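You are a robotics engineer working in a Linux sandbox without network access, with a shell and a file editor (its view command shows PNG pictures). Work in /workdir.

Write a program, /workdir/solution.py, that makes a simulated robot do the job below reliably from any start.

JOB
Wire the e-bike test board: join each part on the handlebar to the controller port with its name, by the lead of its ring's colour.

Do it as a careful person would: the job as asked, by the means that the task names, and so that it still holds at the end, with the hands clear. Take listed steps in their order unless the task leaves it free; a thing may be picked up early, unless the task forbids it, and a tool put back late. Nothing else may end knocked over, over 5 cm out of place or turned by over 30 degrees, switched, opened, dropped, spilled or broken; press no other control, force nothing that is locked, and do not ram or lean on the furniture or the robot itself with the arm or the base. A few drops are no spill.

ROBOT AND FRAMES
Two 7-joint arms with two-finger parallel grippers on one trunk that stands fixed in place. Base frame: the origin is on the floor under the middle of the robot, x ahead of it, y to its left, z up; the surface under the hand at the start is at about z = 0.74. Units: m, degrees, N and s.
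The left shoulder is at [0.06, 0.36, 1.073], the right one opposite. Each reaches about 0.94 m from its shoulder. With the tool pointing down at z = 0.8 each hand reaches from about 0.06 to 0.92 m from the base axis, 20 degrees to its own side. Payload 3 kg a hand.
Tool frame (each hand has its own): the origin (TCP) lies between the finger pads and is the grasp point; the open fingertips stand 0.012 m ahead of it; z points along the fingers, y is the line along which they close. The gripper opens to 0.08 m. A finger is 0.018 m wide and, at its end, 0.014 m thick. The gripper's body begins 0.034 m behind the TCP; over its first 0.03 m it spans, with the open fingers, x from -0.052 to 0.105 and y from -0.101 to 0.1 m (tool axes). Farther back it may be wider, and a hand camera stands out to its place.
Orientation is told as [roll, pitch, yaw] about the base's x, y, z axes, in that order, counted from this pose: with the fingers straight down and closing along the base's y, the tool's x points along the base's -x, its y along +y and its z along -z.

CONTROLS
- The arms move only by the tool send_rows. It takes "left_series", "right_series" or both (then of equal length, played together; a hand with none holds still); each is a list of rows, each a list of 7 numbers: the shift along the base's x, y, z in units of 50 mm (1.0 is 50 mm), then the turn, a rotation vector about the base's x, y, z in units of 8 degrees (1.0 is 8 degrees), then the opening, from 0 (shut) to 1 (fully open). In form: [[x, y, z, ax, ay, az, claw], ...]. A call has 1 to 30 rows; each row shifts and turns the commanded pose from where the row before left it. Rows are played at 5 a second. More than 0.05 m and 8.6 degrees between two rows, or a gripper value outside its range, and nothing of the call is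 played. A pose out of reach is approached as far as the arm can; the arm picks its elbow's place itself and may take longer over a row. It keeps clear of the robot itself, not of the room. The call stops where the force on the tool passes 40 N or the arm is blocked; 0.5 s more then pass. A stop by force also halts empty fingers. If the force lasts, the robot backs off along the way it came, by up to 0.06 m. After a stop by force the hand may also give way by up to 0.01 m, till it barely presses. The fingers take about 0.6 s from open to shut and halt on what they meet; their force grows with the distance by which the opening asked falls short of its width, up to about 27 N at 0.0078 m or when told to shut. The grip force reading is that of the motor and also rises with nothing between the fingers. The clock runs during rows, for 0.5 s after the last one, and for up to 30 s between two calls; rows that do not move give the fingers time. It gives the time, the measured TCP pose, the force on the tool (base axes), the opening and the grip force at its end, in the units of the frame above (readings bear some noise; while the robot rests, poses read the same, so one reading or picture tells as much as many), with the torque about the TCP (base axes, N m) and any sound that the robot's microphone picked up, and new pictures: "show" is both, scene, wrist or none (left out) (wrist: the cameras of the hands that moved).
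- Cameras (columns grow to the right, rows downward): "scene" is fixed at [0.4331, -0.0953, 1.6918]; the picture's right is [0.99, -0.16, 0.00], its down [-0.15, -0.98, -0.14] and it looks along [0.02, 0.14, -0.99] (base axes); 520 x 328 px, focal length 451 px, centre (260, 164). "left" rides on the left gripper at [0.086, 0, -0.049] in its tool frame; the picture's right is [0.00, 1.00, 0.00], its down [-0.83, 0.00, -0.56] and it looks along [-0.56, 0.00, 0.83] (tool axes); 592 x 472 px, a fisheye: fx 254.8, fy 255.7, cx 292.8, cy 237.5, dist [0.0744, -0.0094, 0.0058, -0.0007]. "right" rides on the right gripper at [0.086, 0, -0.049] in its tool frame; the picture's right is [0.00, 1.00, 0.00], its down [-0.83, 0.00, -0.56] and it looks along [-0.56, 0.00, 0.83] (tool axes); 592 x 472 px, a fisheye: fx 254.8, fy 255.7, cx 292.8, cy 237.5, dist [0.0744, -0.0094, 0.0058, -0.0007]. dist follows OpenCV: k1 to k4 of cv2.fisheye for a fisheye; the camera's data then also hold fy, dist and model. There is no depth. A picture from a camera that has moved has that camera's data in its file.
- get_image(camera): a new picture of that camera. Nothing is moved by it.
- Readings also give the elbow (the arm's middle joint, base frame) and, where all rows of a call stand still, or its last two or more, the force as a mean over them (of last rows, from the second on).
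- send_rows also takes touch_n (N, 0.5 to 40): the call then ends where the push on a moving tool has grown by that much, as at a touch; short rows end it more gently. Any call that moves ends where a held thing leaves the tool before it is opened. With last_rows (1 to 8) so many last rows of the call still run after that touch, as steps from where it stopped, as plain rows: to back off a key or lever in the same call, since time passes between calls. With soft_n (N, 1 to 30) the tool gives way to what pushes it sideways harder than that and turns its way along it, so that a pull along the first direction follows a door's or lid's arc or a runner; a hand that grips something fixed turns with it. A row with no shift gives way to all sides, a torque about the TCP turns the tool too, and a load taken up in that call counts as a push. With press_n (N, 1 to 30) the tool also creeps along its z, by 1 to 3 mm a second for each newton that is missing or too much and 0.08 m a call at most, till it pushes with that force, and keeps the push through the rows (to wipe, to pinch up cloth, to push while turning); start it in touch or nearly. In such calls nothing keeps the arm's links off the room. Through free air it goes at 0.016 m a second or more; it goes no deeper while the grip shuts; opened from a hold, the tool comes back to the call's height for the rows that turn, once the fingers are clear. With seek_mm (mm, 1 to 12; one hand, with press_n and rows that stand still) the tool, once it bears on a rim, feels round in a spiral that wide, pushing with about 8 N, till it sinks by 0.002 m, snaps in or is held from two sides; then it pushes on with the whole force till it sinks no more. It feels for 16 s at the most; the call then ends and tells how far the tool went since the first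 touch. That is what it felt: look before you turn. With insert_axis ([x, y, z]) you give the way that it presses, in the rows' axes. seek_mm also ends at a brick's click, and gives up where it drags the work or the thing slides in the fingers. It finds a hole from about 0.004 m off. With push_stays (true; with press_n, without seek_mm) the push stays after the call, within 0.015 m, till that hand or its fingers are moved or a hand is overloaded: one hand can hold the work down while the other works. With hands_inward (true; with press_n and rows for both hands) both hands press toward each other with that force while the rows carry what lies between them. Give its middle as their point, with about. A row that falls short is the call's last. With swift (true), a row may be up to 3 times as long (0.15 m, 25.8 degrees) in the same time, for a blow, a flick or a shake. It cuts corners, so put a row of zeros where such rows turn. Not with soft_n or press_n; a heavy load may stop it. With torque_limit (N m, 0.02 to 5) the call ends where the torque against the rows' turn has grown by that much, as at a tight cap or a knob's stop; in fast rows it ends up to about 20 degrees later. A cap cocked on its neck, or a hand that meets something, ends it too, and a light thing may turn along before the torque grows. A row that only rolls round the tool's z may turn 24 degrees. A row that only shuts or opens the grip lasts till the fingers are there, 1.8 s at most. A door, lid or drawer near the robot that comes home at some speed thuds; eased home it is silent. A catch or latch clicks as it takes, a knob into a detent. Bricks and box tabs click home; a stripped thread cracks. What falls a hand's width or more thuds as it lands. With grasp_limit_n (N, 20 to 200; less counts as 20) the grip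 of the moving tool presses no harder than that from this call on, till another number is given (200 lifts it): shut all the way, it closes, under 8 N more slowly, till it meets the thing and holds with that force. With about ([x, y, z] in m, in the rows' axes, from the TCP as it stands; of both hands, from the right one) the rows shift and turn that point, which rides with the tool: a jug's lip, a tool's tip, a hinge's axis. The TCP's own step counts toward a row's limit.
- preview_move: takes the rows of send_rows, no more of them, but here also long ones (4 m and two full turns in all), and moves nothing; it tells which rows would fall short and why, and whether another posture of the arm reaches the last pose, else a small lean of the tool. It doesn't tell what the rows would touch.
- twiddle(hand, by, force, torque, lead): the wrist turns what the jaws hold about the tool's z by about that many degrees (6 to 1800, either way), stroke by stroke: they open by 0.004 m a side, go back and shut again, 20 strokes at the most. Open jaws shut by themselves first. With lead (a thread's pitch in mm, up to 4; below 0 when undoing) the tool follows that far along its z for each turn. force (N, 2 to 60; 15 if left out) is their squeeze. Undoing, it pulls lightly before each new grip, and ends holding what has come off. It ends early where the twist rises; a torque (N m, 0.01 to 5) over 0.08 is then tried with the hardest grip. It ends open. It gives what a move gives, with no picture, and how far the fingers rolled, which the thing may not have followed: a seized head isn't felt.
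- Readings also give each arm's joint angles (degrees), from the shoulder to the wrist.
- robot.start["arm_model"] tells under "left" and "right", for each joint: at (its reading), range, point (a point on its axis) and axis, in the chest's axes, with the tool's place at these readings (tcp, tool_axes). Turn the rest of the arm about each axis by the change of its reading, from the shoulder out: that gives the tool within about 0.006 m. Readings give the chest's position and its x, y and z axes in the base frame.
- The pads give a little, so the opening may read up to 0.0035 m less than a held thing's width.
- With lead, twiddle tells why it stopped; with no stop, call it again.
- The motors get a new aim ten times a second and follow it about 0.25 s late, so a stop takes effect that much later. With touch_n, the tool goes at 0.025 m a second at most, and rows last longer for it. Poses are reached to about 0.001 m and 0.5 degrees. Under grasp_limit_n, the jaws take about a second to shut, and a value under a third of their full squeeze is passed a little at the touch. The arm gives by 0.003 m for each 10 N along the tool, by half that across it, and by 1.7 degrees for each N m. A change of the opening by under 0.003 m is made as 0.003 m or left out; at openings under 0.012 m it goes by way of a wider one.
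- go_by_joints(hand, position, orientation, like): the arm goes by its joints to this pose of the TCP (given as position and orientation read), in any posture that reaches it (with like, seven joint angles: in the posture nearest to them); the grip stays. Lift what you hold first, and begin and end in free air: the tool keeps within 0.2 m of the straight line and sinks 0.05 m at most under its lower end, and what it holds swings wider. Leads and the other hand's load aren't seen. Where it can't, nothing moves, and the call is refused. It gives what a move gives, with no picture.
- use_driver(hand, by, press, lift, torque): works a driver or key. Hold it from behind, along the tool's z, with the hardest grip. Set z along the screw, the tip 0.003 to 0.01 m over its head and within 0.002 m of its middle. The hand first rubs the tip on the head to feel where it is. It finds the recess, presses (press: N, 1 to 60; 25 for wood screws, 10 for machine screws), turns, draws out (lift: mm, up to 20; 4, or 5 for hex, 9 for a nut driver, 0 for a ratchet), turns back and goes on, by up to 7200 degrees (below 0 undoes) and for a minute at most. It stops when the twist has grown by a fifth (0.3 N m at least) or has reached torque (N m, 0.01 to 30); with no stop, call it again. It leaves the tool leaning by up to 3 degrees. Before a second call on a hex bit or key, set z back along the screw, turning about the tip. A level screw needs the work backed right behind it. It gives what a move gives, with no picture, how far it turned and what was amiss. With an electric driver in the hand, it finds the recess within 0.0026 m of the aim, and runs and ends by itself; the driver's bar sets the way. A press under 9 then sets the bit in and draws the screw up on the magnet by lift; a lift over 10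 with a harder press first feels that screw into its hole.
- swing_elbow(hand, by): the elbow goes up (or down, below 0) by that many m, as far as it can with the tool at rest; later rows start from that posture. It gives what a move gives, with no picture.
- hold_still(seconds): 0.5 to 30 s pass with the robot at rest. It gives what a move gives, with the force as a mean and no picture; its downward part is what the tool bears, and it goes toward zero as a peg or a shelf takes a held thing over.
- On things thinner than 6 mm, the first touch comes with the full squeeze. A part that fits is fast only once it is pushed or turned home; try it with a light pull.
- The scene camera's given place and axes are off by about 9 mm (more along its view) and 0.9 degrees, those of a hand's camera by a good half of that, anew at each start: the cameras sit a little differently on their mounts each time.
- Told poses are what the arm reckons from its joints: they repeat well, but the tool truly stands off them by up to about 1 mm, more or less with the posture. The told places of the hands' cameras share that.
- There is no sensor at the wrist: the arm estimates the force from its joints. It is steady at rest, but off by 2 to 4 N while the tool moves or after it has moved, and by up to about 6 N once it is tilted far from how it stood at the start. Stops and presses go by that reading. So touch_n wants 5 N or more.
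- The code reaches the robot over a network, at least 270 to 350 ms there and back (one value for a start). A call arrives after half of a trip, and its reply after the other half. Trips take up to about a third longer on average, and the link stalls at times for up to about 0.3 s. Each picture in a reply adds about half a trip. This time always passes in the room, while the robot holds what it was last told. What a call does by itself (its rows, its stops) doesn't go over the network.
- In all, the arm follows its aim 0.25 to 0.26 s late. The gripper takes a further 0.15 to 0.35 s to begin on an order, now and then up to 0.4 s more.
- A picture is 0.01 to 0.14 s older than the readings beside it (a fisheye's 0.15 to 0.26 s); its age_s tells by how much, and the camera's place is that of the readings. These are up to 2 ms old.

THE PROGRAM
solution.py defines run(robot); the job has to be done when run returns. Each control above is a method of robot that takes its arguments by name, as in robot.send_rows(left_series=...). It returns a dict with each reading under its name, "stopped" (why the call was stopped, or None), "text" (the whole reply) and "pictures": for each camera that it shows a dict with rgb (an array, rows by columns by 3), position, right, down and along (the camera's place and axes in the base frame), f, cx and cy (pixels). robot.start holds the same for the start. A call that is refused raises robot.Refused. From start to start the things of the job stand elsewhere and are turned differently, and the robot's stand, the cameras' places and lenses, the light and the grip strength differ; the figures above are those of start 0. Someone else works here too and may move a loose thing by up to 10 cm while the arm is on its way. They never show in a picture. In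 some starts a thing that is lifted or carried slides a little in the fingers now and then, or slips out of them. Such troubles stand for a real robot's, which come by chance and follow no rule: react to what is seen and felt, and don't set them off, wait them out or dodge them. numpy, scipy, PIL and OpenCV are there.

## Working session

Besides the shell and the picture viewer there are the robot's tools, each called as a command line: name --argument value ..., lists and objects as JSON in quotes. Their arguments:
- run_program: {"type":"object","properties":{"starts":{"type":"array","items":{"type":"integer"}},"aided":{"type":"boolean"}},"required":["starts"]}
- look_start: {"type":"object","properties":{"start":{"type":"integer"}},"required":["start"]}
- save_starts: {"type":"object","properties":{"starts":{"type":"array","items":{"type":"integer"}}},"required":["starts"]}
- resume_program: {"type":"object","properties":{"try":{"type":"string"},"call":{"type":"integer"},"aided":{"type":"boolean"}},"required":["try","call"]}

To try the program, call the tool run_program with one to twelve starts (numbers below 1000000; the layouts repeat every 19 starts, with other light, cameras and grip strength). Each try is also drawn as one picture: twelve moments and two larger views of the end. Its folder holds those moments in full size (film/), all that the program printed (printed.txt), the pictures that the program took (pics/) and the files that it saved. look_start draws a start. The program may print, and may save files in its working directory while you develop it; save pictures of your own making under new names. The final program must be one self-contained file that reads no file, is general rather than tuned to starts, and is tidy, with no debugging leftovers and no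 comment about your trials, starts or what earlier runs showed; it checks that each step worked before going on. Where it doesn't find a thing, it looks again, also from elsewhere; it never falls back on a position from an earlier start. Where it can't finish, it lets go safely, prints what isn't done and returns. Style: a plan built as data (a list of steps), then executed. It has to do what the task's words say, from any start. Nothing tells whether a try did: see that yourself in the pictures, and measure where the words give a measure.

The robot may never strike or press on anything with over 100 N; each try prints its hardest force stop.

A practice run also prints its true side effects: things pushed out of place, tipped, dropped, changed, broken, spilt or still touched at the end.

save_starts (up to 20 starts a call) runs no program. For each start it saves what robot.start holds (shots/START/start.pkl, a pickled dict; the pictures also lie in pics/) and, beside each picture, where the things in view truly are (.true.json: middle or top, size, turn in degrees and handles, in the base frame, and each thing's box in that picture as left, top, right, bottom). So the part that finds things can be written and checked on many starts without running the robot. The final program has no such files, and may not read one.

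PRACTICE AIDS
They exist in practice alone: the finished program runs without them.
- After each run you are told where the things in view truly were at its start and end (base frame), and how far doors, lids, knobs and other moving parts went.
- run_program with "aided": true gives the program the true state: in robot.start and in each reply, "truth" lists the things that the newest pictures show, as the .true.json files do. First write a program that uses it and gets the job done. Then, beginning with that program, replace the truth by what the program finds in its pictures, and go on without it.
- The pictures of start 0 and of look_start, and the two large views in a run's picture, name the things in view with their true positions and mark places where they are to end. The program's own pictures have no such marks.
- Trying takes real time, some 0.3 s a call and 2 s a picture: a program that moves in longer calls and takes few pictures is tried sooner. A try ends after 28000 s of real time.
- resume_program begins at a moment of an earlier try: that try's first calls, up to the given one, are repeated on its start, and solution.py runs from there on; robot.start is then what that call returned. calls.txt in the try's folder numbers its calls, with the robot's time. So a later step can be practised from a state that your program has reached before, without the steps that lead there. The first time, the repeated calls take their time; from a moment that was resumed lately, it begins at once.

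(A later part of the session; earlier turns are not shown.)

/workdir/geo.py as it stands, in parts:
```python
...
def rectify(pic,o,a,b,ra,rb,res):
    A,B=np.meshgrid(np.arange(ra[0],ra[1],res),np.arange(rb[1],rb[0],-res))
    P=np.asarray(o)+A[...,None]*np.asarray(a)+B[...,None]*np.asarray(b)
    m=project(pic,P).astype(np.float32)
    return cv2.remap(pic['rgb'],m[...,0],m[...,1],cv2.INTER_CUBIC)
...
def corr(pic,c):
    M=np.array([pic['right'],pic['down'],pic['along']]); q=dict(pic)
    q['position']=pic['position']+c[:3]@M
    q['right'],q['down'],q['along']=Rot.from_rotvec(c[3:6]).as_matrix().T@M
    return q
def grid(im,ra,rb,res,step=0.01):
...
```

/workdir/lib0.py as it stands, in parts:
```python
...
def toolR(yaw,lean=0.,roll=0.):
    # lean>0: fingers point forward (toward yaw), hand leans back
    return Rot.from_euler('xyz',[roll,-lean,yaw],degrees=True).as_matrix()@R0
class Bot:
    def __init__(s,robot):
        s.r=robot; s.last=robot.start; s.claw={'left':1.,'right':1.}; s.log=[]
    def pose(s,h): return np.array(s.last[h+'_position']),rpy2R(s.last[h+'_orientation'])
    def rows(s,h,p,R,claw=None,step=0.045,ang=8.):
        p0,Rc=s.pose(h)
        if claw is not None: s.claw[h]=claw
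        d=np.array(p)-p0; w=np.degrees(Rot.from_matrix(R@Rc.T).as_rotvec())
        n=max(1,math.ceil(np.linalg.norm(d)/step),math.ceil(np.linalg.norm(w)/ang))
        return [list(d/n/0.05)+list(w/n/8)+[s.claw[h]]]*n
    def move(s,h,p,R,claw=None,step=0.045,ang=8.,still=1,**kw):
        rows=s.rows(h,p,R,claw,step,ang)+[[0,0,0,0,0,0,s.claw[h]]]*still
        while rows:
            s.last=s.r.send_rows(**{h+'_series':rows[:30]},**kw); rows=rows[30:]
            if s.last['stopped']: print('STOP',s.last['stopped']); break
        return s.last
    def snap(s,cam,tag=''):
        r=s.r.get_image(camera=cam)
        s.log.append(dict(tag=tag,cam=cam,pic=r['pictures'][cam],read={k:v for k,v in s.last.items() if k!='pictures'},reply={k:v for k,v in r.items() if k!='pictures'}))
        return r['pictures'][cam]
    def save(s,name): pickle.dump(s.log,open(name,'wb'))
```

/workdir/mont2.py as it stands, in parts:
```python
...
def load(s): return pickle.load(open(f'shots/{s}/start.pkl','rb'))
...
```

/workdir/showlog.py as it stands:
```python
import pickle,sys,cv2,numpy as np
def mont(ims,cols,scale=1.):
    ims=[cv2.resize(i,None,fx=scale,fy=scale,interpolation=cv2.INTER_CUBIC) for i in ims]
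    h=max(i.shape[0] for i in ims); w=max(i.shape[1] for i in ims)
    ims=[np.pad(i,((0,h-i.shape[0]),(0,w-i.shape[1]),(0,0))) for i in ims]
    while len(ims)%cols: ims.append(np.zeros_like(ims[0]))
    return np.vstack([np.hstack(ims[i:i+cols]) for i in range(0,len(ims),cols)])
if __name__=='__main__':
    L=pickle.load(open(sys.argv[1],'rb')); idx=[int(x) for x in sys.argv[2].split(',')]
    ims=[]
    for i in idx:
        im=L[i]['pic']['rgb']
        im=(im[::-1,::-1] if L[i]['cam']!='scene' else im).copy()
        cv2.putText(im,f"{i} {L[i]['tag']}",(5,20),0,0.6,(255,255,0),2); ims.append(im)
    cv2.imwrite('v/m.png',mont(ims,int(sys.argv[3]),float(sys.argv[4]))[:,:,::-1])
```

run_program --starts '[0]'

```text
start 0: the program ran to its end; ended at 50 s after 31 calls; force stops 0; side effects: none; picture: runs/003_start0/film.png
truly, at the start (base frame, m): orange lead middle [0.502, -0.077, 0.743]; orange plug middle [0.378, 0.05, 0.746], turned 44.0 degrees; orange plug middle [0.626, -0.204, 0.746], turned -136.0 degrees; yellow lead middle [0.543, 0.039, 0.743]; yellow plug middle [0.42, 0.168, 0.746], turned 43.0 degrees; yellow plug middle [0.665, -0.09, 0.746], turned -137.0 degrees; green lead middle [0.43, -0.043, 0.743]; green plug middle [0.314, 0.092, 0.746], turned 40.0 degrees; green plug middle [0.545, -0.178, 0.746], turned -140.0 degrees; blue lead middle [0.475, -0.013, 0.743]; blue plug middle [0.349, 0.113, 0.746], turned 45.0 degrees; blue plug middle [0.601, -0.138, 0.746], turned -135.0 degrees; red lead middle [0.545, -0.037, 0.743]; red plug middle [0.416, 0.086, 0.746], turned 47.0 degrees; red plug middle [0.674, -0.159, 0.746], turned -133.0 degrees
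truly, at the end (base frame, m): orange lead middle [0.502, -0.077, 0.743]; orange plug middle [0.378, 0.05, 0.746], turned 44.0 degrees; orange plug middle [0.626, -0.204, 0.746], turned -136.0 degrees; yellow lead middle [0.543, 0.039, 0.743]; yellow plug middle [0.42, 0.168, 0.746], turned 43.0 degrees; yellow plug middle [0.665, -0.09, 0.746], turned -137.0 degrees; green lead middle [0.43, -0.043, 0.743]; green plug middle [0.314, 0.092, 0.746], turned 40.0 degrees; green plug middle [0.545, -0.178, 0.746], turned -140.0 degrees; blue lead middle [0.475, -0.013, 0.743]; blue plug middle [0.349, 0.113, 0.746], turned 45.0 degrees; blue plug middle [0.601, -0.138, 0.746], turned -135.0 degrees; red lead middle [0.545, -0.037, 0.743]; red plug middle [0.416, 0.086, 0.746], turned 47.0 degrees; red plug middle [0.674, -0.159, 0.746], turned -133.0 degrees
0 0.02 1.02 45 0 [0.5862, 0.07, 1.0202] [-0.2, 0.0, 45.1] [25.6, 26.4, 16.5, 90.6, -8.2, 64.2, -0.9] [-2.2, -2.6, 0.9] 5.9
0.19 0.04 0.99 45 -20 [0.7138, -0.0344, 0.9936] [0.1, 17.3, 44.8] [25.5, 64.4, 9.0, 26.1, -12.7, 106.4, -16.0] [1.0, 0.0, 0.0] 8.5
0.1 0.04 0.99 45 -20 [0.6708, 0.0136, 0.9899] [0.1, 20.0, 45.1] [31.1, 58.0, 4.4, 37.8, -7.7, 103.9, -11.6] [-1.1, 0.0, 1.5] 10.8
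0.0 0.04 0.99 45 -20 [0.5996, 0.0852, 0.9908] [-0.1, 20.0, 45.0] [36.6, 49.9, 6.6, 52.1, -6.4, 98.1, -3.1] [-0.9, -0.5, 2.4] 13.2
-0.1 0.04 0.99 45 -20 [0.5295, 0.1554, 0.9893] [-0.1, 20.0, 45.0] [42.8, 49.2, 8.7, 53.9, -5.2, 97.3, 4.8] [-0.6, -1.2, 1.4] 15.5
-0.19 0.04 0.99 45 -20 [0.4657, 0.2184, 0.9893] [-0.1, 20.0, 45.0] [49.1, 52.9, 10.3, 47.4, -4.4, 99.8, 11.7] [-0.6, 0.2, 1.5] 17.9
0.2 0.05 1.0 135 0 [0.7488, -0.0491, 1.0006] [0.3, -0.1, 135.2] [12.5, 45.1, 19.1, 63.6, -14.0, 73.7, -104.8] [-1.3, 0.2, 0.0] 22.0
0.33 0.05 0.92 135 0 [0.8334, -0.1352, 0.9253] [-0.3, 0.1, 134.8] [12.7, 73.4, 15.1, 22.4, -14.5, 84.6, -116.4] [0.2, -0.9, 0.1] 24.6
0.33 0.05 0.86 135 20 [0.8338, -0.1362, 0.9243] [-0.2, 0.1, 134.8] [12.3, 72.3, 15.3, 24.8, -14.6, 83.6, -116.1] [0.9, -1.4, 1.1] 26.2
```

```bash
cd /workdir; python3 showlog.py runs/003_start0/log.pkl 3,6,7,9,10,11 3 1.0; cat runs/003_start0/printed.txt | tail -3
```

```text
0.2 0.05 1.0 135 0 [0.7488, -0.0491, 1.0006] [0.3, -0.1, 135.2] [12.5, 45.1, 19.1, 63.6, -14.0, 73.7, -104.8] [-1.3, 0.2, 0.0] 22.0
0.33 0.05 0.92 135 0 [0.8334, -0.1352, 0.9253] [-0.3, 0.1, 134.8] [12.7, 73.4, 15.1, 22.4, -14.5, 84.6, -116.4] [0.2, -0.9, 0.1] 24.6
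0.33 0.05 0.86 135 20 [0.8338, -0.1362, 0.9243] [-0.2, 0.1, 134.8] [12.3, 72.3, 15.3, 24.8, -14.6, 83.6, -116.1] [0.9, -1.4, 1.1] 26.2
```

View /workdir/v/m.png

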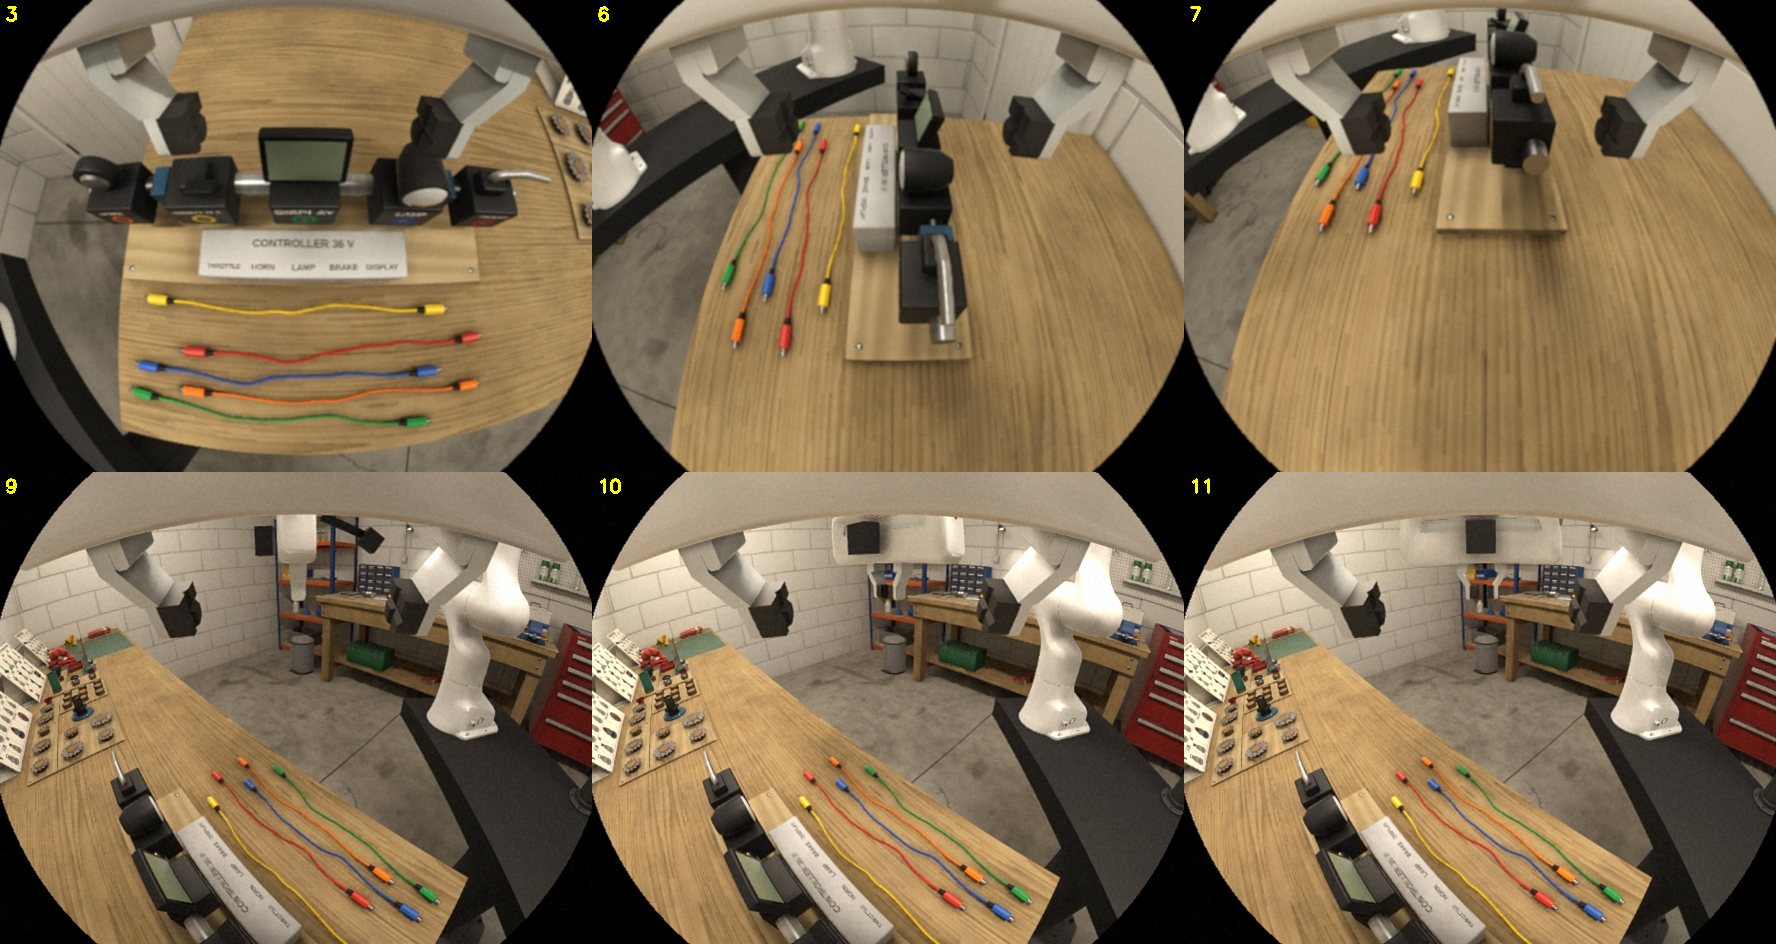

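View /workdir/runs/003_start0/film.png

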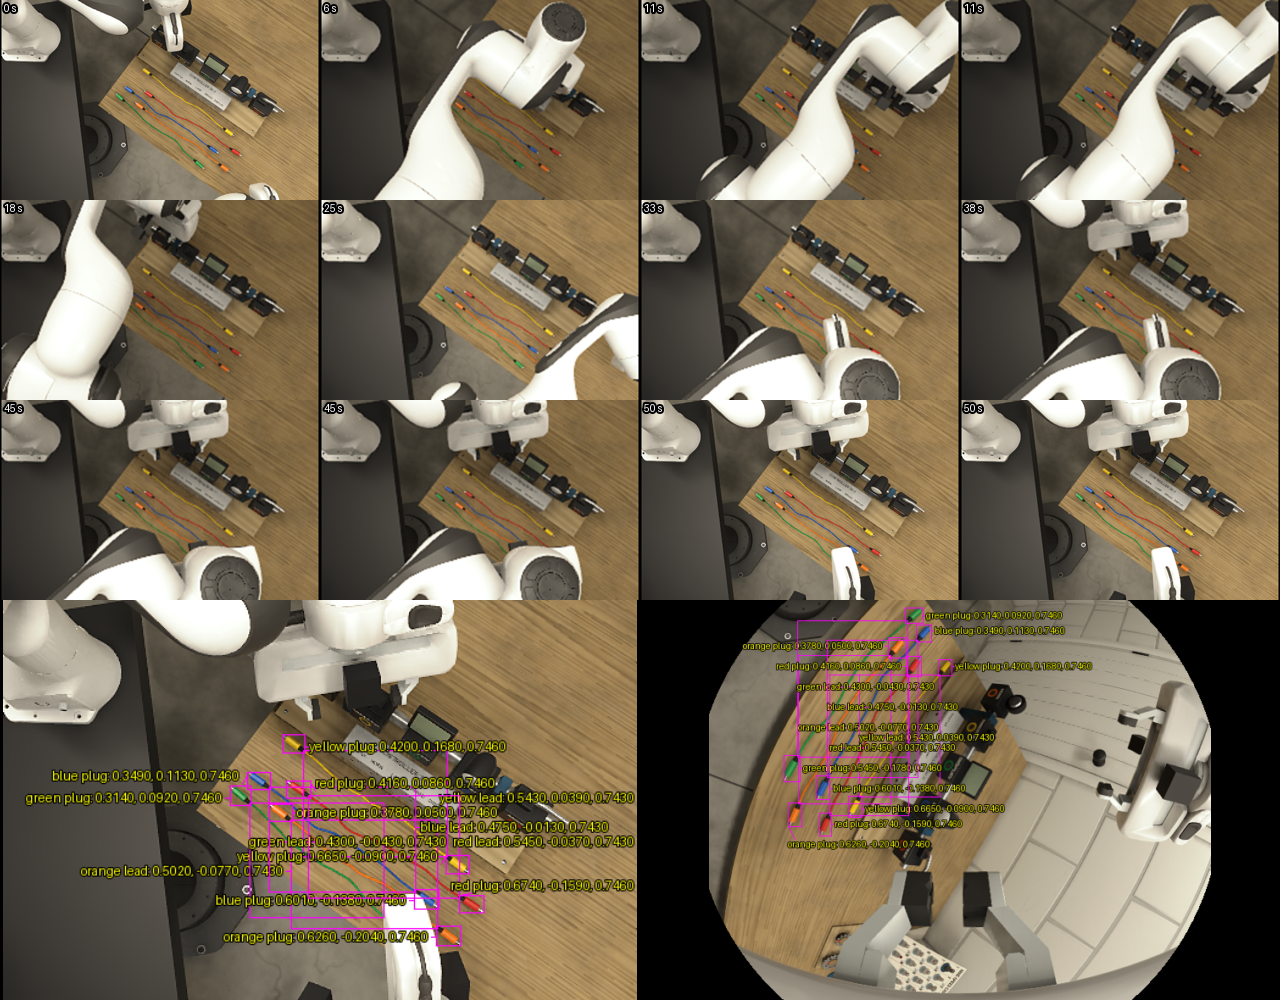

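```bash
cd /workdir; python3 - <<'E'
import pickle,numpy as np,cv2
from geo import *
from showlog import mont
L=pickle.load(open('runs/003_start0/log.pkl','rb'))
c,X=pickle.load(open('cal0.pkl','rb'))
P=[corr(l['pic'],c) if l['cam']=='right' else l['pic'] for l in L]
O=X[2].copy(); O[2]=0
ims=[]
ra=(-0.12,0.12); rb=(-0.03,0.13)
for i in (9,11):
    T=np.array(L[i]['read']['right_position']); print(T,L[i]['read']['left_position'],L[i]['read']['left_orientation'])
    ims.append(grid(rectify(P[i],T,[-1,0,0],Z,ra,rb,0.0003),ra,rb,0.0003))
ra=(-0.05,0.19); rb=(0.76,0.92)
for i,u in((7,0.095),(6,0.0)):
    ims.append(grid(rectify(P[i],O+u*U,N,Z,ra,rb,0.0003),ra,rb,0.0003))
ra=(-0.26,-0.02); rb=(-0.02,0.14)
ims.append(grid(rectify(P[5],O+0.88*Z,U,N,ra,rb,0.0003),ra,rb,0.0003))
ra=(0.02,0.26); rb=(-0.02,0.14)
ims.append(grid(rectify(P[2],O+0.88*Z,U,N,ra,rb,0.0003),ra,rb,0.0003))
cv2.imwrite('v/m.png',mont(ims,2)[:,:,::-1])
E
```

```text
[ 0.4986 -0.1505  1.1   ] [0.4999, 0.1014, 1.1207] [0.2, -24.8, -89.7]
[ 0.4995 -0.1504  1.1001] [0.4999, 0.1015, 1.1207] [0.2, -24.7, -89.7]
```

View /workdir/v/m.png

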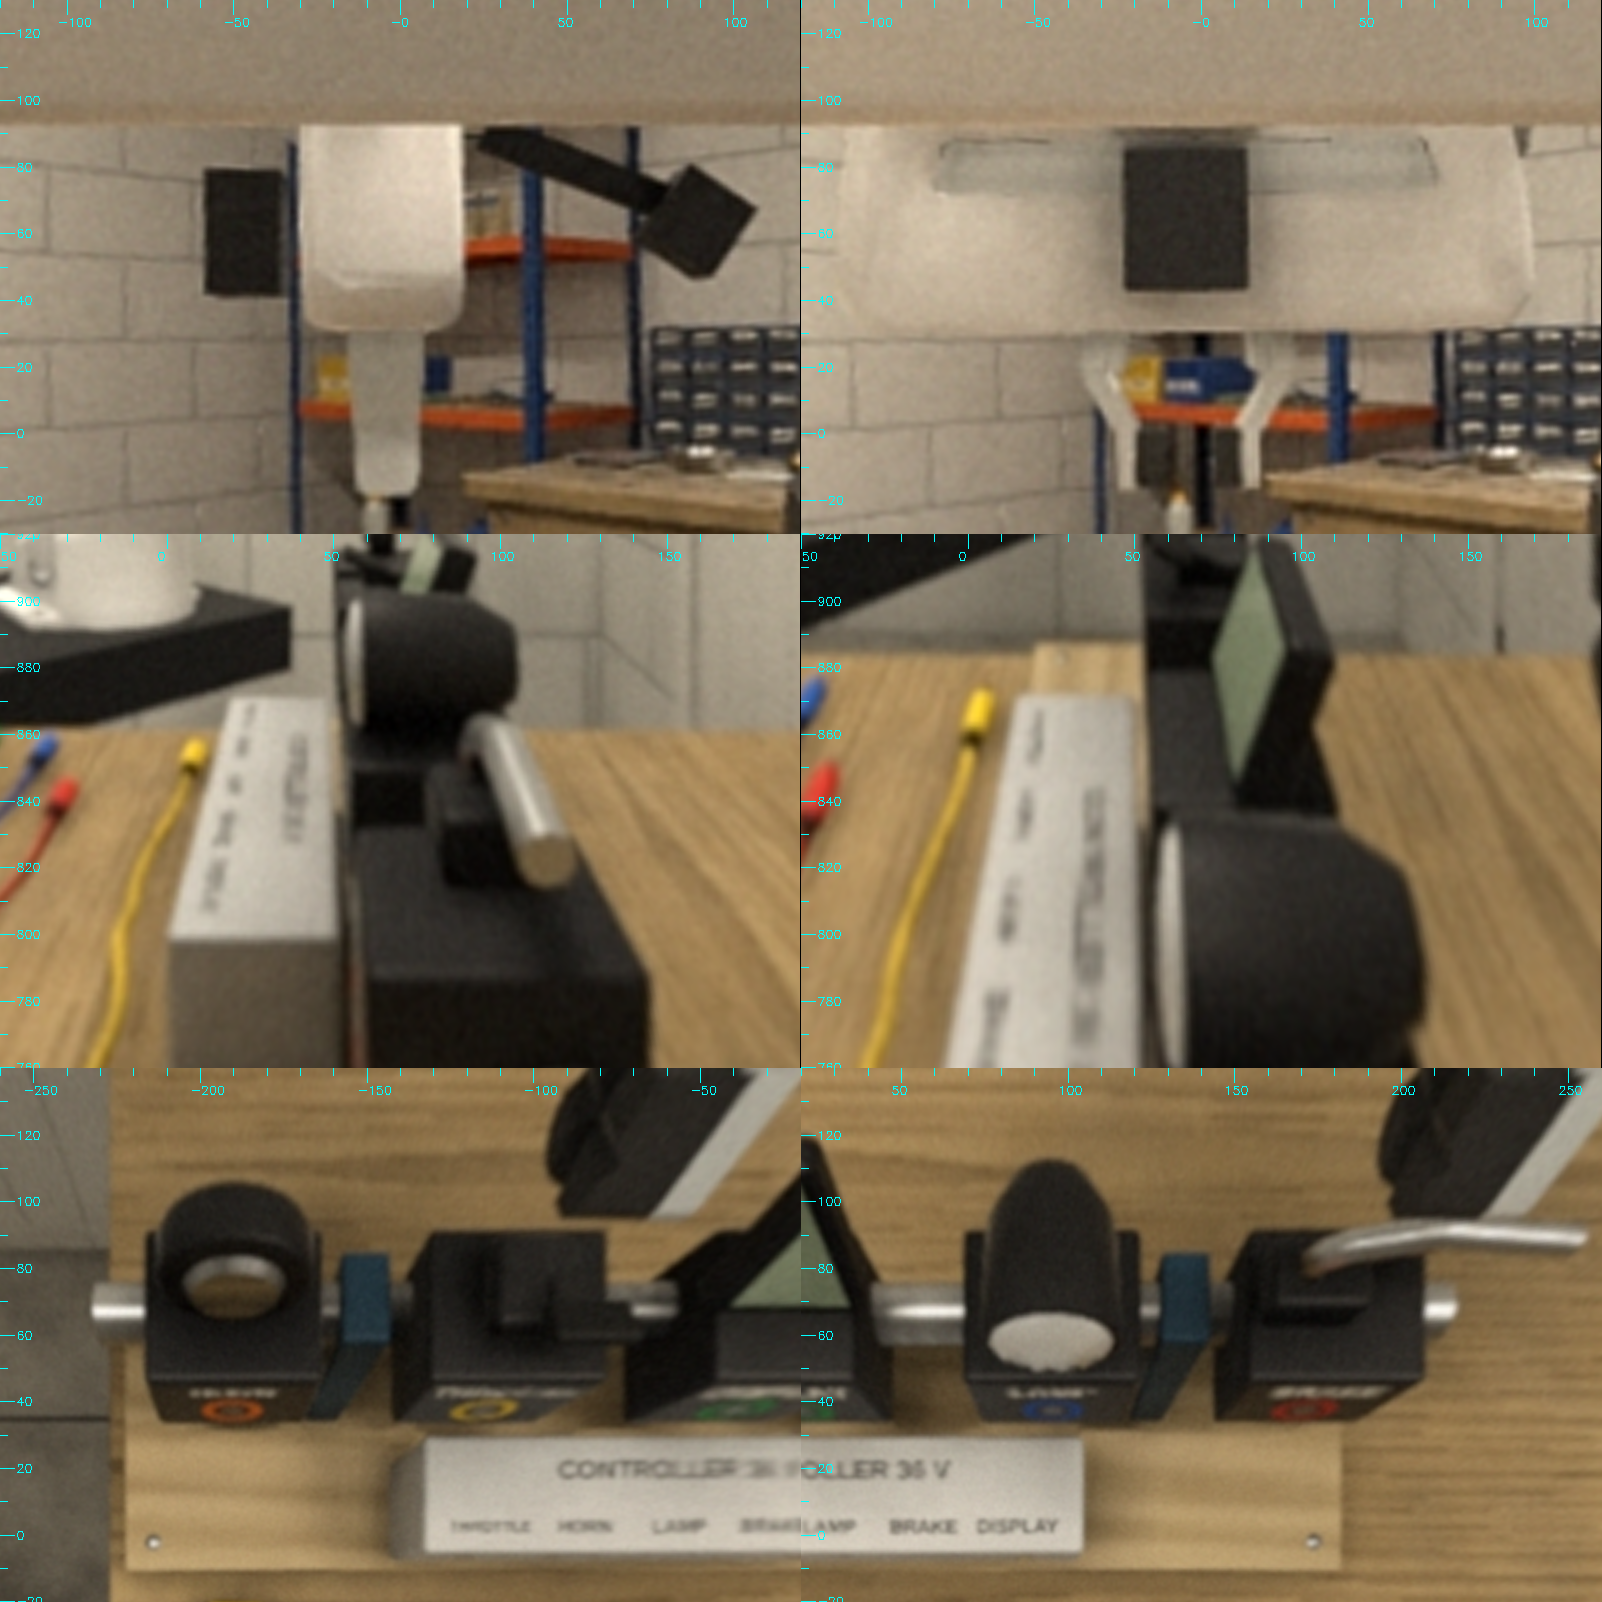

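```bash
cd /workdir; cat > solution.py <<'E'
exec(open('/workdir/lib0.py').read())
U=np.array([1,-1,0])/2**.5; N=np.array([1,1,0])/2**.5; Z=np.array([0,0,1.])
O=np.array([0.5717,0.0563,0])
def rep(b,t=''):
    l=b.last; p=np.array(l['right_position'])-O; f=np.array(l.get('right_mean force',l['right_ft_force']))
    print(t,'t',l['t'],'unz',np.round([p@U,p@N,p[2]],4),l['right_orientation'],'F',np.round([f@U,f@N,f[2]],1),l['right_torque'],'w',l['right_gripper_width'],l['right_gripper_force'],l['stopped'],[x for x in l['text'].split('\n') if 'sound' in x or 'click' in x])
def truth(b,name):
    return [t for t in b.truth if t['name']==name]
def look(b,tag,cam='right'):
    b.snap(cam,tag); b.truth=b.log[-1]['reply']['truth']
    if isinstance(b.truth,dict): b.truth=b.truth['things']
def do(b,P,yaw,lean,hole):
    d=np.array([np.cos(np.radians(yaw)),np.sin(np.radians(yaw)),0]); th=np.radians(lean)
    h=0.012*np.cos(th)+0.009*np.sin(th)+0.001
    T=np.array([P[0],P[1],0.74+h])-0.003*d
    b.move('right',T+0.12*Z,toolR(yaw,lean),claw=0.3); rep(b,'above')
    b.move('right',T+0.03*Z,toolR(yaw,lean),still=2); rep(b,'hover'); look(b,'hover')
    b.move('right',T,toolR(yaw,lean),step=0.01,still=2); rep(b,'down')
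    b.move('right',T,toolR(yaw,lean),step=0.01,still=2); rep(b,'down2'); look(b,'down')
    b.claw['right']=0
    b.last=b.r.send_rows(right_series=[[0,0,0,0,0,0,0]]*3); rep(b,'shut'); look(b,'shut')
    T=b.pose('right')[0]
    b.move('right',T+0.07*Z,toolR(yaw,lean),step=0.02); rep(b,'up'); look(b,'up')
    up=T[2]-0.7465
    E=hole-0.017*N+up*Z
    b.move('right',E-0.06*N+0.04*Z,toolR(45,lean),step=0.02); rep(b,'over'); look(b,'over'); look(b,'over','scene')
    b.move('right',E-0.016*N,toolR(45,lean),step=0.015,still=2); rep(b,'front')
    b.move('right',E-0.016*N,toolR(45,lean),step=0.015,still=2); rep(b,'front2'); look(b,'front')
    print([ (t['name'],t['centre'],t.get('yaw'),t.get('tilt')) for t in b.truth if 'red' in t['name']])
    for i in range(12):
        b.last=b.r.send_rows(right_series=[list(N*0.002/0.05)+[0,0,0,0]]+[[0]*7]*2); rep(b,'in%d'%i)
        if abs(np.array(b.last['right_mean force'])@N)>22: break
    look(b,'in')
    print([ (t['name'],t['centre'],t.get('yaw'),t.get('tilt')) for t in b.truth if 'red' in t['name']])
    b.move('right',E,toolR(45,lean),still=2); rep(b,'relax')
    b.claw['right']=0.27
    b.last=b.r.send_rows(right_series=[[0,0,0,0,0,0,0.27]]*3); rep(b,'open'); look(b,'open')
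    b.move('right',E+0.05*Z-0.02*N,toolR(45,lean),step=0.02); rep(b,'away'); look(b,'away')
    b.move('right',O-0.04*N+1.0*Z,toolR(45,0),claw=1,still=2); look(b,'over')
    print([ (t['name'],t['centre'],t.get('yaw'),t.get('tilt')) for t in b.truth if 'red' in t['name']])
def run(robot):
    b=Bot(robot)
    print(robot.start['truth'][:2] if isinstance(robot.start['truth'],list) else robot.start['truth'].keys())
    b.move('left',[0.25,0.6,1.1],toolR(0))
    try:
        b.move('right',O-0.04*N+1.0*Z,toolR(45,0),claw=1,still=2); look(b,'over')
        t=max(truth(b,'red plug'),key=lambda t:t['centre'][1])
        do(b,t['centre'],t['yaw']+90,15,O+0.04*U+0.7788*Z)
        t=min(truth(b,'red plug'),key=lambda t:t['centre'][2])
        do(b,t['centre'],t['yaw']+90,28,O+0.19*U+0.0526*N+0.8338*Z)
    finally: b.save('log.pkl')
E
```

```text
(no output)
```

run_program --starts '[0]' --aided true

```text
start 0: the program ran to its end; ended at 106 s after 75 calls; force stops 3, the hardest at 65 N; side effects: none; picture: runs/004_start0/film.png
truly, at the start (base frame, m): orange lead middle [0.502, -0.077, 0.743]; orange plug middle [0.378, 0.05, 0.746], turned 44.0 degrees; orange plug middle [0.626, -0.204, 0.746], turned -136.0 degrees; yellow lead middle [0.543, 0.039, 0.743]; yellow plug middle [0.42, 0.168, 0.746], turned 43.0 degrees; yellow plug middle [0.665, -0.09, 0.746], turned -137.0 degrees; green lead middle [0.43, -0.043, 0.743]; green plug middle [0.314, 0.092, 0.746], turned 40.0 degrees; green plug middle [0.545, -0.178, 0.746], turned -140.0 degrees; blue lead middle [0.475, -0.013, 0.743]; blue plug middle [0.349, 0.113, 0.746], turned 45.0 degrees; blue plug middle [0.601, -0.138, 0.746], turned -135.0 degrees; red lead middle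 [0.545, -0.037, 0.743]; red plug middle [0.416, 0.086, 0.746], turned 47.0 degrees; red plug middle [0.674, -0.159, 0.746], turned -133.0 degrees
truly, at the end (base frame, m): orange lead middle [0.502, -0.077, 0.743]; orange plug middle [0.378, 0.05, 0.746], turned 44.0 degrees; orange plug middle [0.626, -0.204, 0.746], turned -136.0 degrees; yellow lead middle [0.543, 0.039, 0.743]; yellow plug middle [0.42, 0.168, 0.746], turned 43.0 degrees; yellow plug middle [0.665, -0.09, 0.746], turned -137.0 degrees; green lead middle [0.43, -0.043, 0.743]; green plug middle [0.314, 0.092, 0.746], turned 40.0 degrees; green plug middle [0.545, -0.178, 0.746], turned -140.0 degrees; blue lead middle [0.475, -0.013, 0.743]; blue plug middle [0.349, 0.113, 0.746], turned 45.0 degrees; blue plug middle [0.601, -0.138, 0.746], turned -135.0 degrees; red lead middle [0.545, -0.037, 0.743]; red plug middle [0.416, 0.086, 0.746], turned 47.0 degrees; red plug middle [0.674, -0.159, 0.746], turned -133.0 degrees
1.2] [-0.08, -0.23, -0.16] w 0.0 21.0 None []
front t 77.0 unz [0.1894 0.0203 0.8629] [-0.1, -28.0, 45.3] F [-0.9 -1.3  2.9] [-0.13, -0.02, 0.11] w 0.0 21.5 None []
front2 t 78.5 unz [0.19   0.0194 0.8627] [-0.1, -28.0, 44.8] F [-1.7 -0.7  1.8] [-0.13, -0.03, 0.03] w 0.0 21.3 None []
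[('red lead', [0.545, -0.037, 0.743], None, None), ('red plug', [0.416, 0.086, 0.746], 47.0, 90), ('red plug', [0.674, -0.159, 0.746], -133.0, 90)]
in0 t 80.4 unz [0.1904 0.0216 0.863 ] [-0.1, -28.0, 44.8] F [-1.9 -1.8  0.3] [-0.07, -0.24, -0.05] w 0.0 20.9 None []
in1 t 81.8 unz [0.1905 0.0235 0.8631] [-0.1, -28.0, 44.8] F [-1.4 -1.5  1.4] [-0.09, -0.16, 0.0] w 0.0 20.5 None []
in2 t 83.3 unz [0.1908 0.0255 0.8633] [-0.1, -28.0, 44.8] F [-1.5 -1.8  1.7] [-0.09, -0.16, 0.05] w 0.0 20.9 None []
in3 t 84.7 unz [0.1901 0.0265 0.8625] [-0.1, -28.0, 44.8] F [-2.3 -1.3  1.4] [-0.16, -0.18, -0.03] w 0.0 21.0 None []
in4 t 86.1 unz [0.1904 0.0289 0.8628] [-0.1, -28.0, 44.8] F [-2.7 -2.2  1.9] [-0.12, -0.33, -0.09] w 0.0 21.1 None []
in5 t 87.6 unz [0.1901 0.0313 0.8627] [-0.1, -28.0, 44.8] F [-2.3 -2.   2.6] [-0.18, -0.2, -0.09] w 0.0 21.3 None []
in6 t 89.0 unz [0.1899 0.0331 0.8629] [-0.1, -28.0, 44.8] F [-1.7 -1.8  1.9] [-0.14, -0.18, -0.01] w 0.0 21.6 None []
in7 t 90.4 unz [0.1903 0.035  0.8632] [-0.1, -28.0, 44.8] F [-1.5 -1.3  1.6] [-0.18, -0.18, 0.04] w 0.0 21.3 None []
in8 t 91.9 unz [0.1899 0.0373 0.8633] [-0.1, -28.0, 44.8] F [-2.7 -0.8  2.8] [-0.35, -0.22, -0.02] w 0.0 20.8 None []
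in9 t 93.3 unz [0.1899 0.0386 0.8632] [-0.1, -28.0, 44.8] F [-1.5 -1.6  0.9] [-0.11, -0.22, 0.03] w 0.0 20.9 None []
in10 t 94.8 unz [0.1903 0.0391 0.8636] [0.0, -28.0, 44.8] F [-1.7 -4.8  1.5] [-0.16, -0.18, 0.02] w 0.0 21.4 None []
in11 t 96.2 unz [0.1903 0.0391 0.8636] [0.0, -27.9, 44.8] F [ -3.9 -12.1   4. ] [-0.17, -0.15, 0.07] w 0.0 21.1 None []
[('red lead', [0.545, -0.037, 0.743], None, None), ('red plug', [0.416, 0.086, 0.746], 47.0, 90), ('red plug', [0.674, -0.159, 0.746], -133.0, 90)]
relax t 98.1 unz [0.1896 0.039  0.8631] [-0.1, -28.1, 44.8] F [-2.  -4.1  2. ] [-0.08, -0.25, 0.0] w 0.0 20.9 None []
open t 99.9 unz [0.1899 0.0392 0.8623] [-0.1, -28.0, 44.8] F [-2.3 -0.4  0.8] [-0.15, -0.17, -0.02] w 0.0221 0.0 None []
away t 102.1 unz [0.1908 0.016  0.913 ] [0.0, -28.0, 45.3] F [-0.8 -2.   2.6] [-0.03, -0.13, -0.13] w 0.0221 0.0 None []
[('red lead', [0.545, -0.037, 0.743], None, None), ('red plug', [0.416, 0.086, 0.746], 47.0, 90), ('red plug', [0.674, -0.159, 0.746], -133.0, 90)]
```

```bash
cd /workdir; cat runs/004*/printed.txt
```

```text
[{'name': 'orange lead', 'centre': [0.502, -0.077, 0.743], 'corners': [[0.393, 0.035, 0.746], [0.611, -0.189, 0.746], [0.611, -0.189, 0.746], [0.393, 0.035, 0.746]], 'top_z': 0.746}, {'name': 'orange plug', 'centre': [0.378, 0.05, 0.746], 'size': [0.013, 0.013, 0.048], 'yaw': 44.0, 'tilt': 90, 'foot_top_z': [0.739, 0.753]}]
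above t 9.9 unz [-0.128  -0.0888  0.8757] [-0.2, -15.3, 137.1] F [ 1.  -1.1  2.7] [-0.08, -0.03, 0.02] w 0.0237 0.0 None []
hover t 11.8 unz [-0.1283 -0.0896  0.7845] [0.2, -15.0, 136.9] F [0.1 0.4 1.1] [-0.08, 0.04, 0.08] w 0.0237 0.2 None []
STOP stopped in row 3 (right hand): the force on the tool passed its limit at 40 N (the readings are from after the stop); the commanded pose is now the measured one
down t 13.5 unz [-0.1278 -0.0891  0.7771] [0.0, -15.0, 137.0] F [0.8 0.4 3.1] [-0.09, 0.01, 0.17] w 0.0237 0.0 stopped in row 3 (right hand): the force on the tool passed its limit at 40 N (the readings are from after the stop); the commanded pose is now the measured one []
down2 t 15.4 unz [-0.1276 -0.0857  0.7694] [-5.1, -13.9, 138.1] F [-1.4 -7.9 28.5] [1.3, -2.34, -0.02] w 0.0237 0.0 None []
shut t 17.7 unz [-0.1279 -0.0855  0.7693] [-5.3, -14.1, 138.1] F [-0.7 -7.6 28.3] [1.32, -2.29, -0.04] w 0.0 21.3 None []
up t 20.1 unz [-0.1286 -0.0898  0.8251] [5.4, -15.8, 135.6] F [-0.6 -0.6  0.8] [-0.1, -0.04, -0.05] w 0.0 20.3 None []
over t 24.1 unz [ 0.0403 -0.0764  0.8428] [0.5, -15.2, 45.2] F [-2.2 -1.2  2.1] [-0.2, -0.18, -0.04] w 0.0 21.2 None []
front t 27.1 unz [ 0.0407 -0.0337  0.8006] [-0.2, -14.9, 45.0] F [-0.1 -1.7  1.2] [-0.08, -0.1, 0.09] w 0.0 21.6 None []
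front2 t 28.6 unz [ 0.039  -0.0331  0.8018] [-0.2, -14.9, 45.0] F [ 1.  -1.6  0.3] [0.07, 0.02, 0.06] w 0.0 21.4 None []
[('red lead', [0.545, -0.037, 0.743], None, None), ('red plug', [0.416, 0.086, 0.746], 47.0, 90), ('red plug', [0.674, -0.159, 0.746], -133.0, 90)]
in0 t 30.6 unz [ 0.0395 -0.0305  0.8021] [-0.2, -14.9, 45.0] F [ 0.4 -1.   1.2] [-0.12, -0.07, 0.03] w 0.0 21.2 None []
in1 t 32.0 unz [ 0.0391 -0.0285  0.8023] [-0.2, -14.9, 45.0] F [ 0.3 -0.7  2.3] [-0.11, -0.02, 0.08] w 0.0 20.9 None []
in2 t 33.4 unz [ 0.0394 -0.0274  0.8022] [-0.2, -14.9, 45.0] F [0.2 0.4 1.2] [-0.18, 0.0, 0.09] w 0.0 21.2 None []
in3 t 34.9 unz [ 0.0395 -0.0247  0.8018] [-0.2, -14.9, 45.0] F [0.5 0.  1.2] [-0.09, 0.0, 0.09] w 0.0 21.0 None []
in4 t 36.3 unz [ 0.0394 -0.0226  0.8018] [-0.2, -14.9, 45.0] F [ 0.  -0.2  2.3] [-0.08, -0.02, 0.01] w 0.0 20.8 None []
in5 t 37.7 unz [ 0.0395 -0.0211  0.8017] [-0.2, -14.9, 45.0] F [-0.9  0.3  1.5] [-0.15, -0.04, 0.0] w 0.0 21.4 None []
in6 t 39.1 unz [ 0.0393 -0.019   0.802 ] [-0.2, -14.9, 45.0] F [-1.4 -0.1  1.9] [-0.17, -0.09, -0.01] w 0.0 20.8 None []
in7 t 40.6 unz [ 0.0393 -0.0168  0.8018] [-0.2, -14.9, 45.0] F [-1.1  0.2  1.1] [-0.1, -0.11, -0.07] w 0.0 21.0 None []
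in8 t 42.0 unz [ 0.0398 -0.0153  0.802 ] [-0.2, -14.9, 45.0] F [-0.1 -0.2  0.2] [0.03, -0.09, -0.05] w 0.0 20.6 None []
in9 t 43.5 unz [ 0.039  -0.0126  0.8022] [-0.2, -14.9, 45.0] F [ 0.4 -2.   1.8] [0.2, -0.13, -0.04] w 0.0 20.7 None []
in10 t 44.9 unz [ 0.0393 -0.0115  0.8023] [-0.2, -14.9, 45.0] F [-0.  -1.7  1.6] [0.06, -0.16, 0.01] w 0.0 20.4 None []
in11 t 46.4 unz [ 0.0394 -0.0111  0.8025] [-0.2, -14.7, 44.9] F [ 0.1 -7.8  3.1] [0.07, -0.19, 0.0] w 0.0 20.9 None []
[('red lead', [0.545, -0.037, 0.743], None, None), ('red plug', [0.416, 0.086, 0.746], 47.0, 90), ('red plug', [0.674, -0.159, 0.746], -133.0, 90)]
relax t 48.3 unz [ 0.0396 -0.0148  0.8012] [0.1, -15.1, 44.8] F [-1.8 -0.5  0.9] [-0.17, -0.03, -0.03] w 0.0 21.5 None []
open t 50.1 unz [ 0.0396 -0.0148  0.8012] [0.1, -15.1, 45.3] F [-1.6 -0.5  1.4] [-0.16, -0.06, -0.07] w 0.0221 0.0 None []
away t 52.3 unz [ 0.0404 -0.0369  0.8516] [0.1, -15.1, 44.8] F [0.4 0.1 1.6] [0.05, 0.1, -0.04] w 0.0221 0.2 None []
[('red lead', [0.545, -0.037, 0.743], None, None), ('red plug', [0.416, 0.086, 0.746], 47.0, 90), ('red plug', [0.674, -0.159, 0.746], -133.0, 90)]
above t 58.8 unz [-0.1281 -0.0887  0.8763] [0.1, -28.1, 136.8] F [0.7 0.8 0. ] [-0.05, 0.25, 0.05] w 0.0237 0.0 None []
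hover t 60.6 unz [-0.1284 -0.0885  0.7859] [-0.1, -27.8, 136.9] F [-0.3 -0.   1.7] [-0.17, 0.0, 0.03] w 0.0237 0.2 None []
STOP stopped in row 5 (right hand): the force on the tool passed its limit at 41 N (the readings are from after the stop); the commanded pose is now the measured one
down t 63.0 unz [-0.1259 -0.0861  0.7747] [-9.1, -24.4, 140.8] F [-1.2  0.8  3.2] [-0.23, 0.1, -0.05] w 0.0237 0.1 stopped in row 5 (right hand): the force on the tool passed its limit at 41 N (the readings are from after the stop); the commanded pose is now the measured one []
STOP stopped in row 2 (right hand): the force on the tool passed its limit at 65 N (the readings are from after the stop); the commanded pose is now the measured one
down2 t 64.2 unz [-0.1256 -0.0817  0.7762] [-5.8, -25.8, 139.6] F [-0.1  0.1  1.7] [-0.2, 0.14, -0.01] w 0.0237 0.2 stopped in row 2 (right hand): the force on the tool passed its limit at 65 N (the readings are from after the stop); the commanded pose is now the measured one []
shut t 66.6 unz [-0.1257 -0.0817  0.7757] [-5.2, -25.8, 139.5] F [-0.8  0.7  4.4] [-0.09, -0.12, 0.02] w 0.0 21.0 None []
up t 68.9 unz [-0.1257 -0.0824  0.8448] [0.0, -28.1, 136.8] F [-1.  -0.3  1.8] [-0.19, 0.02, -0.11] w 0.0 21.4 None []
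over t 73.9 unz [ 0.1896 -0.0249  0.9028] [0.3, -28.0, 45.0] F [-2.7 -1.7  1.2] [-0.08, -0.23, -0.16] w 0.0 21.0 None []
front t 77.0 unz [0.1894 0.0203 0.8629] [-0.1, -28.0, 45.3] F [-0.9 -1.3  2.9] [-0.13, -0.02, 0.11] w 0.0 21.5 None []
front2 t 78.5 unz [0.19   0.0194 0.8627] [-0.1, -28.0, 44.8] F [-1.7 -0.7  1.8] [-0.13, -0.03, 0.03] w 0.0 21.3 None []
[('red lead', [0.545, -0.037, 0.743], None, None), ('red plug', [0.416, 0.086, 0.746], 47.0, 90), ('red plug', [0.674, -0.159, 0.746], -133.0, 90)]
in0 t 80.4 unz [0.1904 0.0216 0.863 ] [-0.1, -28.0, 44.8] F [-1.9 -1.8  0.3] [-0.07, -0.24, -0.05] w 0.0 20.9 None []
in1 t 81.8 unz [0.1905 0.0235 0.8631] [-0.1, -28.0, 44.8] F [-1.4 -1.5  1.4] [-0.09, -0.16, 0.0] w 0.0 20.5 None []
in2 t 83.3 unz [0.1908 0.0255 0.8633] [-0.1, -28.0, 44.8] F [-1.5 -1.8  1.7] [-0.09, -0.16, 0.05] w 0.0 20.9 None []
in3 t 84.7 unz [0.1901 0.0265 0.8625] [-0.1, -28.0, 44.8] F [-2.3 -1.3  1.4] [-0.16, -0.18, -0.03] w 0.0 21.0 None []
in4 t 86.1 unz [0.1904 0.0289 0.8628] [-0.1, -28.0, 44.8] F [-2.7 -2.2  1.9] [-0.12, -0.33, -0.09] w 0.0 21.1 None []
in5 t 87.6 unz [0.1901 0.0313 0.8627] [-0.1, -28.0, 44.8] F [-2.3 -2.   2.6] [-0.18, -0.2, -0.09] w 0.0 21.3 None []
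in6 t 89.0 unz [0.1899 0.0331 0.8629] [-0.1, -28.0, 44.8] F [-1.7 -1.8  1.9] [-0.14, -0.18, -0.01] w 0.0 21.6 None []
in7 t 90.4 unz [0.1903 0.035  0.8632] [-0.1, -28.0, 44.8] F [-1.5 -1.3  1.6] [-0.18, -0.18, 0.04] w 0.0 21.3 None []
in8 t 91.9 unz [0.1899 0.0373 0.8633] [-0.1, -28.0, 44.8] F [-2.7 -0.8  2.8] [-0.35, -0.22, -0.02] w 0.0 20.8 None []
in9 t 93.3 unz [0.1899 0.0386 0.8632] [-0.1, -28.0, 44.8] F [-1.5 -1.6  0.9] [-0.11, -0.22, 0.03] w 0.0 20.9 None []
in10 t 94.8 unz [0.1903 0.0391 0.8636] [0.0, -28.0, 44.8] F [-1.7 -4.8  1.5] [-0.16, -0.18, 0.02] w 0.0 21.4 None []
in11 t 96.2 unz [0.1903 0.0391 0.8636] [0.0, -27.9, 44.8] F [ -3.9 -12.1   4. ] [-0.17, -0.15, 0.07] w 0.0 21.1 None []
[('red lead', [0.545, -0.037, 0.743], None, None), ('red plug', [0.416, 0.086, 0.746], 47.0, 90), ('red plug', [0.674, -0.159, 0.746], -133.0, 90)]
relax t 98.1 unz [0.1896 0.039  0.8631] [-0.1, -28.1, 44.8] F [-2.  -4.1  2. ] [-0.08, -0.25, 0.0] w 0.0 20.9 None []
open t 99.9 unz [0.1899 0.0392 0.8623] [-0.1, -28.0, 44.8] F [-2.3 -0.4  0.8] [-0.15, -0.17, -0.02] w 0.0221 0.0 None []
away t 102.1 unz [0.1908 0.016  0.913 ] [0.0, -28.0, 45.3] F [-0.8 -2.   2.6] [-0.03, -0.13, -0.13] w 0.0221 0.0 None []
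[('red lead', [0.545, -0.037, 0.743], None, None), ('red plug', [0.416, 0.086, 0.746], 47.0, 90), ('red plug', [0.674, -0.159, 0.746], -133.0, 90)]
```

```bash
cd /workdir; python3 - <<'E'
s=open('lib0.py').read()
s=s.replace("s.log=[]\n","s.log=[]; s.cmd={h:s.pose(h) for h in ('left','right')}\n")
s=s.replace("p0,Rc=s.pose(h)","p0,Rc=s.cmd[h]; s.cmd[h]=(np.array(p,float),R)")
s=s.replace("if s.last['stopped']: print('STOP',s.last['stopped']); break","if s.last['stopped']: print('STOP',s.last['stopped']); s.cmd[h]=s.pose(h); break")
open('lib0.py','w').write(s)
E
cat > solution.py <<'E'
exec(open('/workdir/lib0.py').read())
U=np.array([1,-1,0])/2**.5; N=np.array([1,1,0])/2**.5; Z=np.array([0,0,1.])
O=np.array([0.5717,0.0563,0])
def B(p): p=np.array(p)-O; return np.round([p@U,p@N,p[2]],4)
def rep(b,t=''):
    l=b.last; f=np.array(l.get('right_mean force',l['right_ft_force']))
    known=('t:','left','right','chest')
    print(t,'t',l['t'],B(l['right_position']),'err',np.round((B(l['right_position'])-B(b.cmd['right'][0]))*1e3,1),l['right_orientation'],'F',np.round([f@U,f@N,f[2]],1),'w',l['right_gripper_width'],l['right_gripper_force'],[x for x in l['text'].split('\n') if not x.startswith(known)])
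def truth(b,name):
    return [t for t in b.truth if t['name']==name]
def look(b,tag,cam='right'):
    b.snap(cam,tag); b.truth=b.log[-1]['reply']['truth']
def pt(b): print([ (B(t['centre']).tolist(),t.get('yaw'),t.get('tilt')) for t in b.truth if 'blue plug' in t['name']])
def do(b,P,yaw,lean,hole):
    d=np.array([np.cos(np.radians(yaw)),np.sin(np.radians(yaw)),0]); th=np.radians(lean)
    h=0.012*np.cos(th)+0.009*np.sin(th)+0.001
    T=np.array([P[0],P[1],0.74+h])-0.003*d
    b.move('right',T+0.17*Z,toolR(yaw,lean),claw=0.3); rep(b,'above')
    b.move('right',T+0.03*Z,toolR(yaw,lean),still=2); rep(b,'hover'); look(b,'hover')
    b.move('right',T-0.006*Z,toolR(yaw,lean),step=0.003,still=0,touch_n=6); rep(b,'touch')
    b.move('right',T,toolR(yaw,lean),step=0.01,still=2); rep(b,'down2'); look(b,'down')
    b.move('right',T,toolR(yaw,lean),claw=0,still=3); rep(b,'shut')
    b.move('right',T+0.07*Z,toolR(yaw,lean),step=0.02); rep(b,'up'); look(b,'up')
    up=T[2]-0.7465
    E=hole-0.017*N+up*Z
    b.move('right',E-0.08*N+0.03*Z,toolR(45,lean),step=0.02); rep(b,'over'); look(b,'over'); look(b,'over','scene')
    b.move('right',E-0.016*N,toolR(45,lean),step=0.015,still=2); rep(b,'front');look(b,'front'); pt(b)
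    for i in range(12):
        b.move('right',E-0.012*N+0.002*i*N,toolR(45,lean),still=2); rep(b,'in%d'%i)
        if abs(np.array(b.last['right_mean force'])@N)>20: break
    look(b,'in'); pt(b)
    b.move('right',b.pose('right')[0],toolR(45,lean),still=2); rep(b,'relax')
    b.move('right',b.cmd['right'][0],toolR(45,lean),claw=0.27,still=3); rep(b,'open'); look(b,'open'); pt(b)
    b.move('right',b.cmd['right'][0]+0.05*Z-0.02*N,toolR(45,lean),step=0.02); rep(b,'away'); look(b,'away')
    b.move('right',O-0.04*N+1.0*Z,toolR(45,0),claw=1,still=2); look(b,'over'); pt(b)
def run(robot):
    b=Bot(robot)
    b.move('left',[0.25,0.6,1.1],toolR(0))
    try:
        b.move('right',O-0.04*N+1.0*Z,toolR(45,0),claw=1,still=2); look(b,'over')
        t=max(truth(b,'blue plug'),key=lambda t:t['centre'][1])
        do(b,t['centre'],t['yaw']+90,15,O+0.0*U+0.7788*Z)
        t=min(truth(b,'blue plug'),key=lambda t:t['centre'][2])
        do(b,t['centre'],t['yaw']+90,28,O+0.095*U+0.0523*N+0.8338*Z)
    finally: b.save('log.pkl')
E
```

```text
(no output)
```

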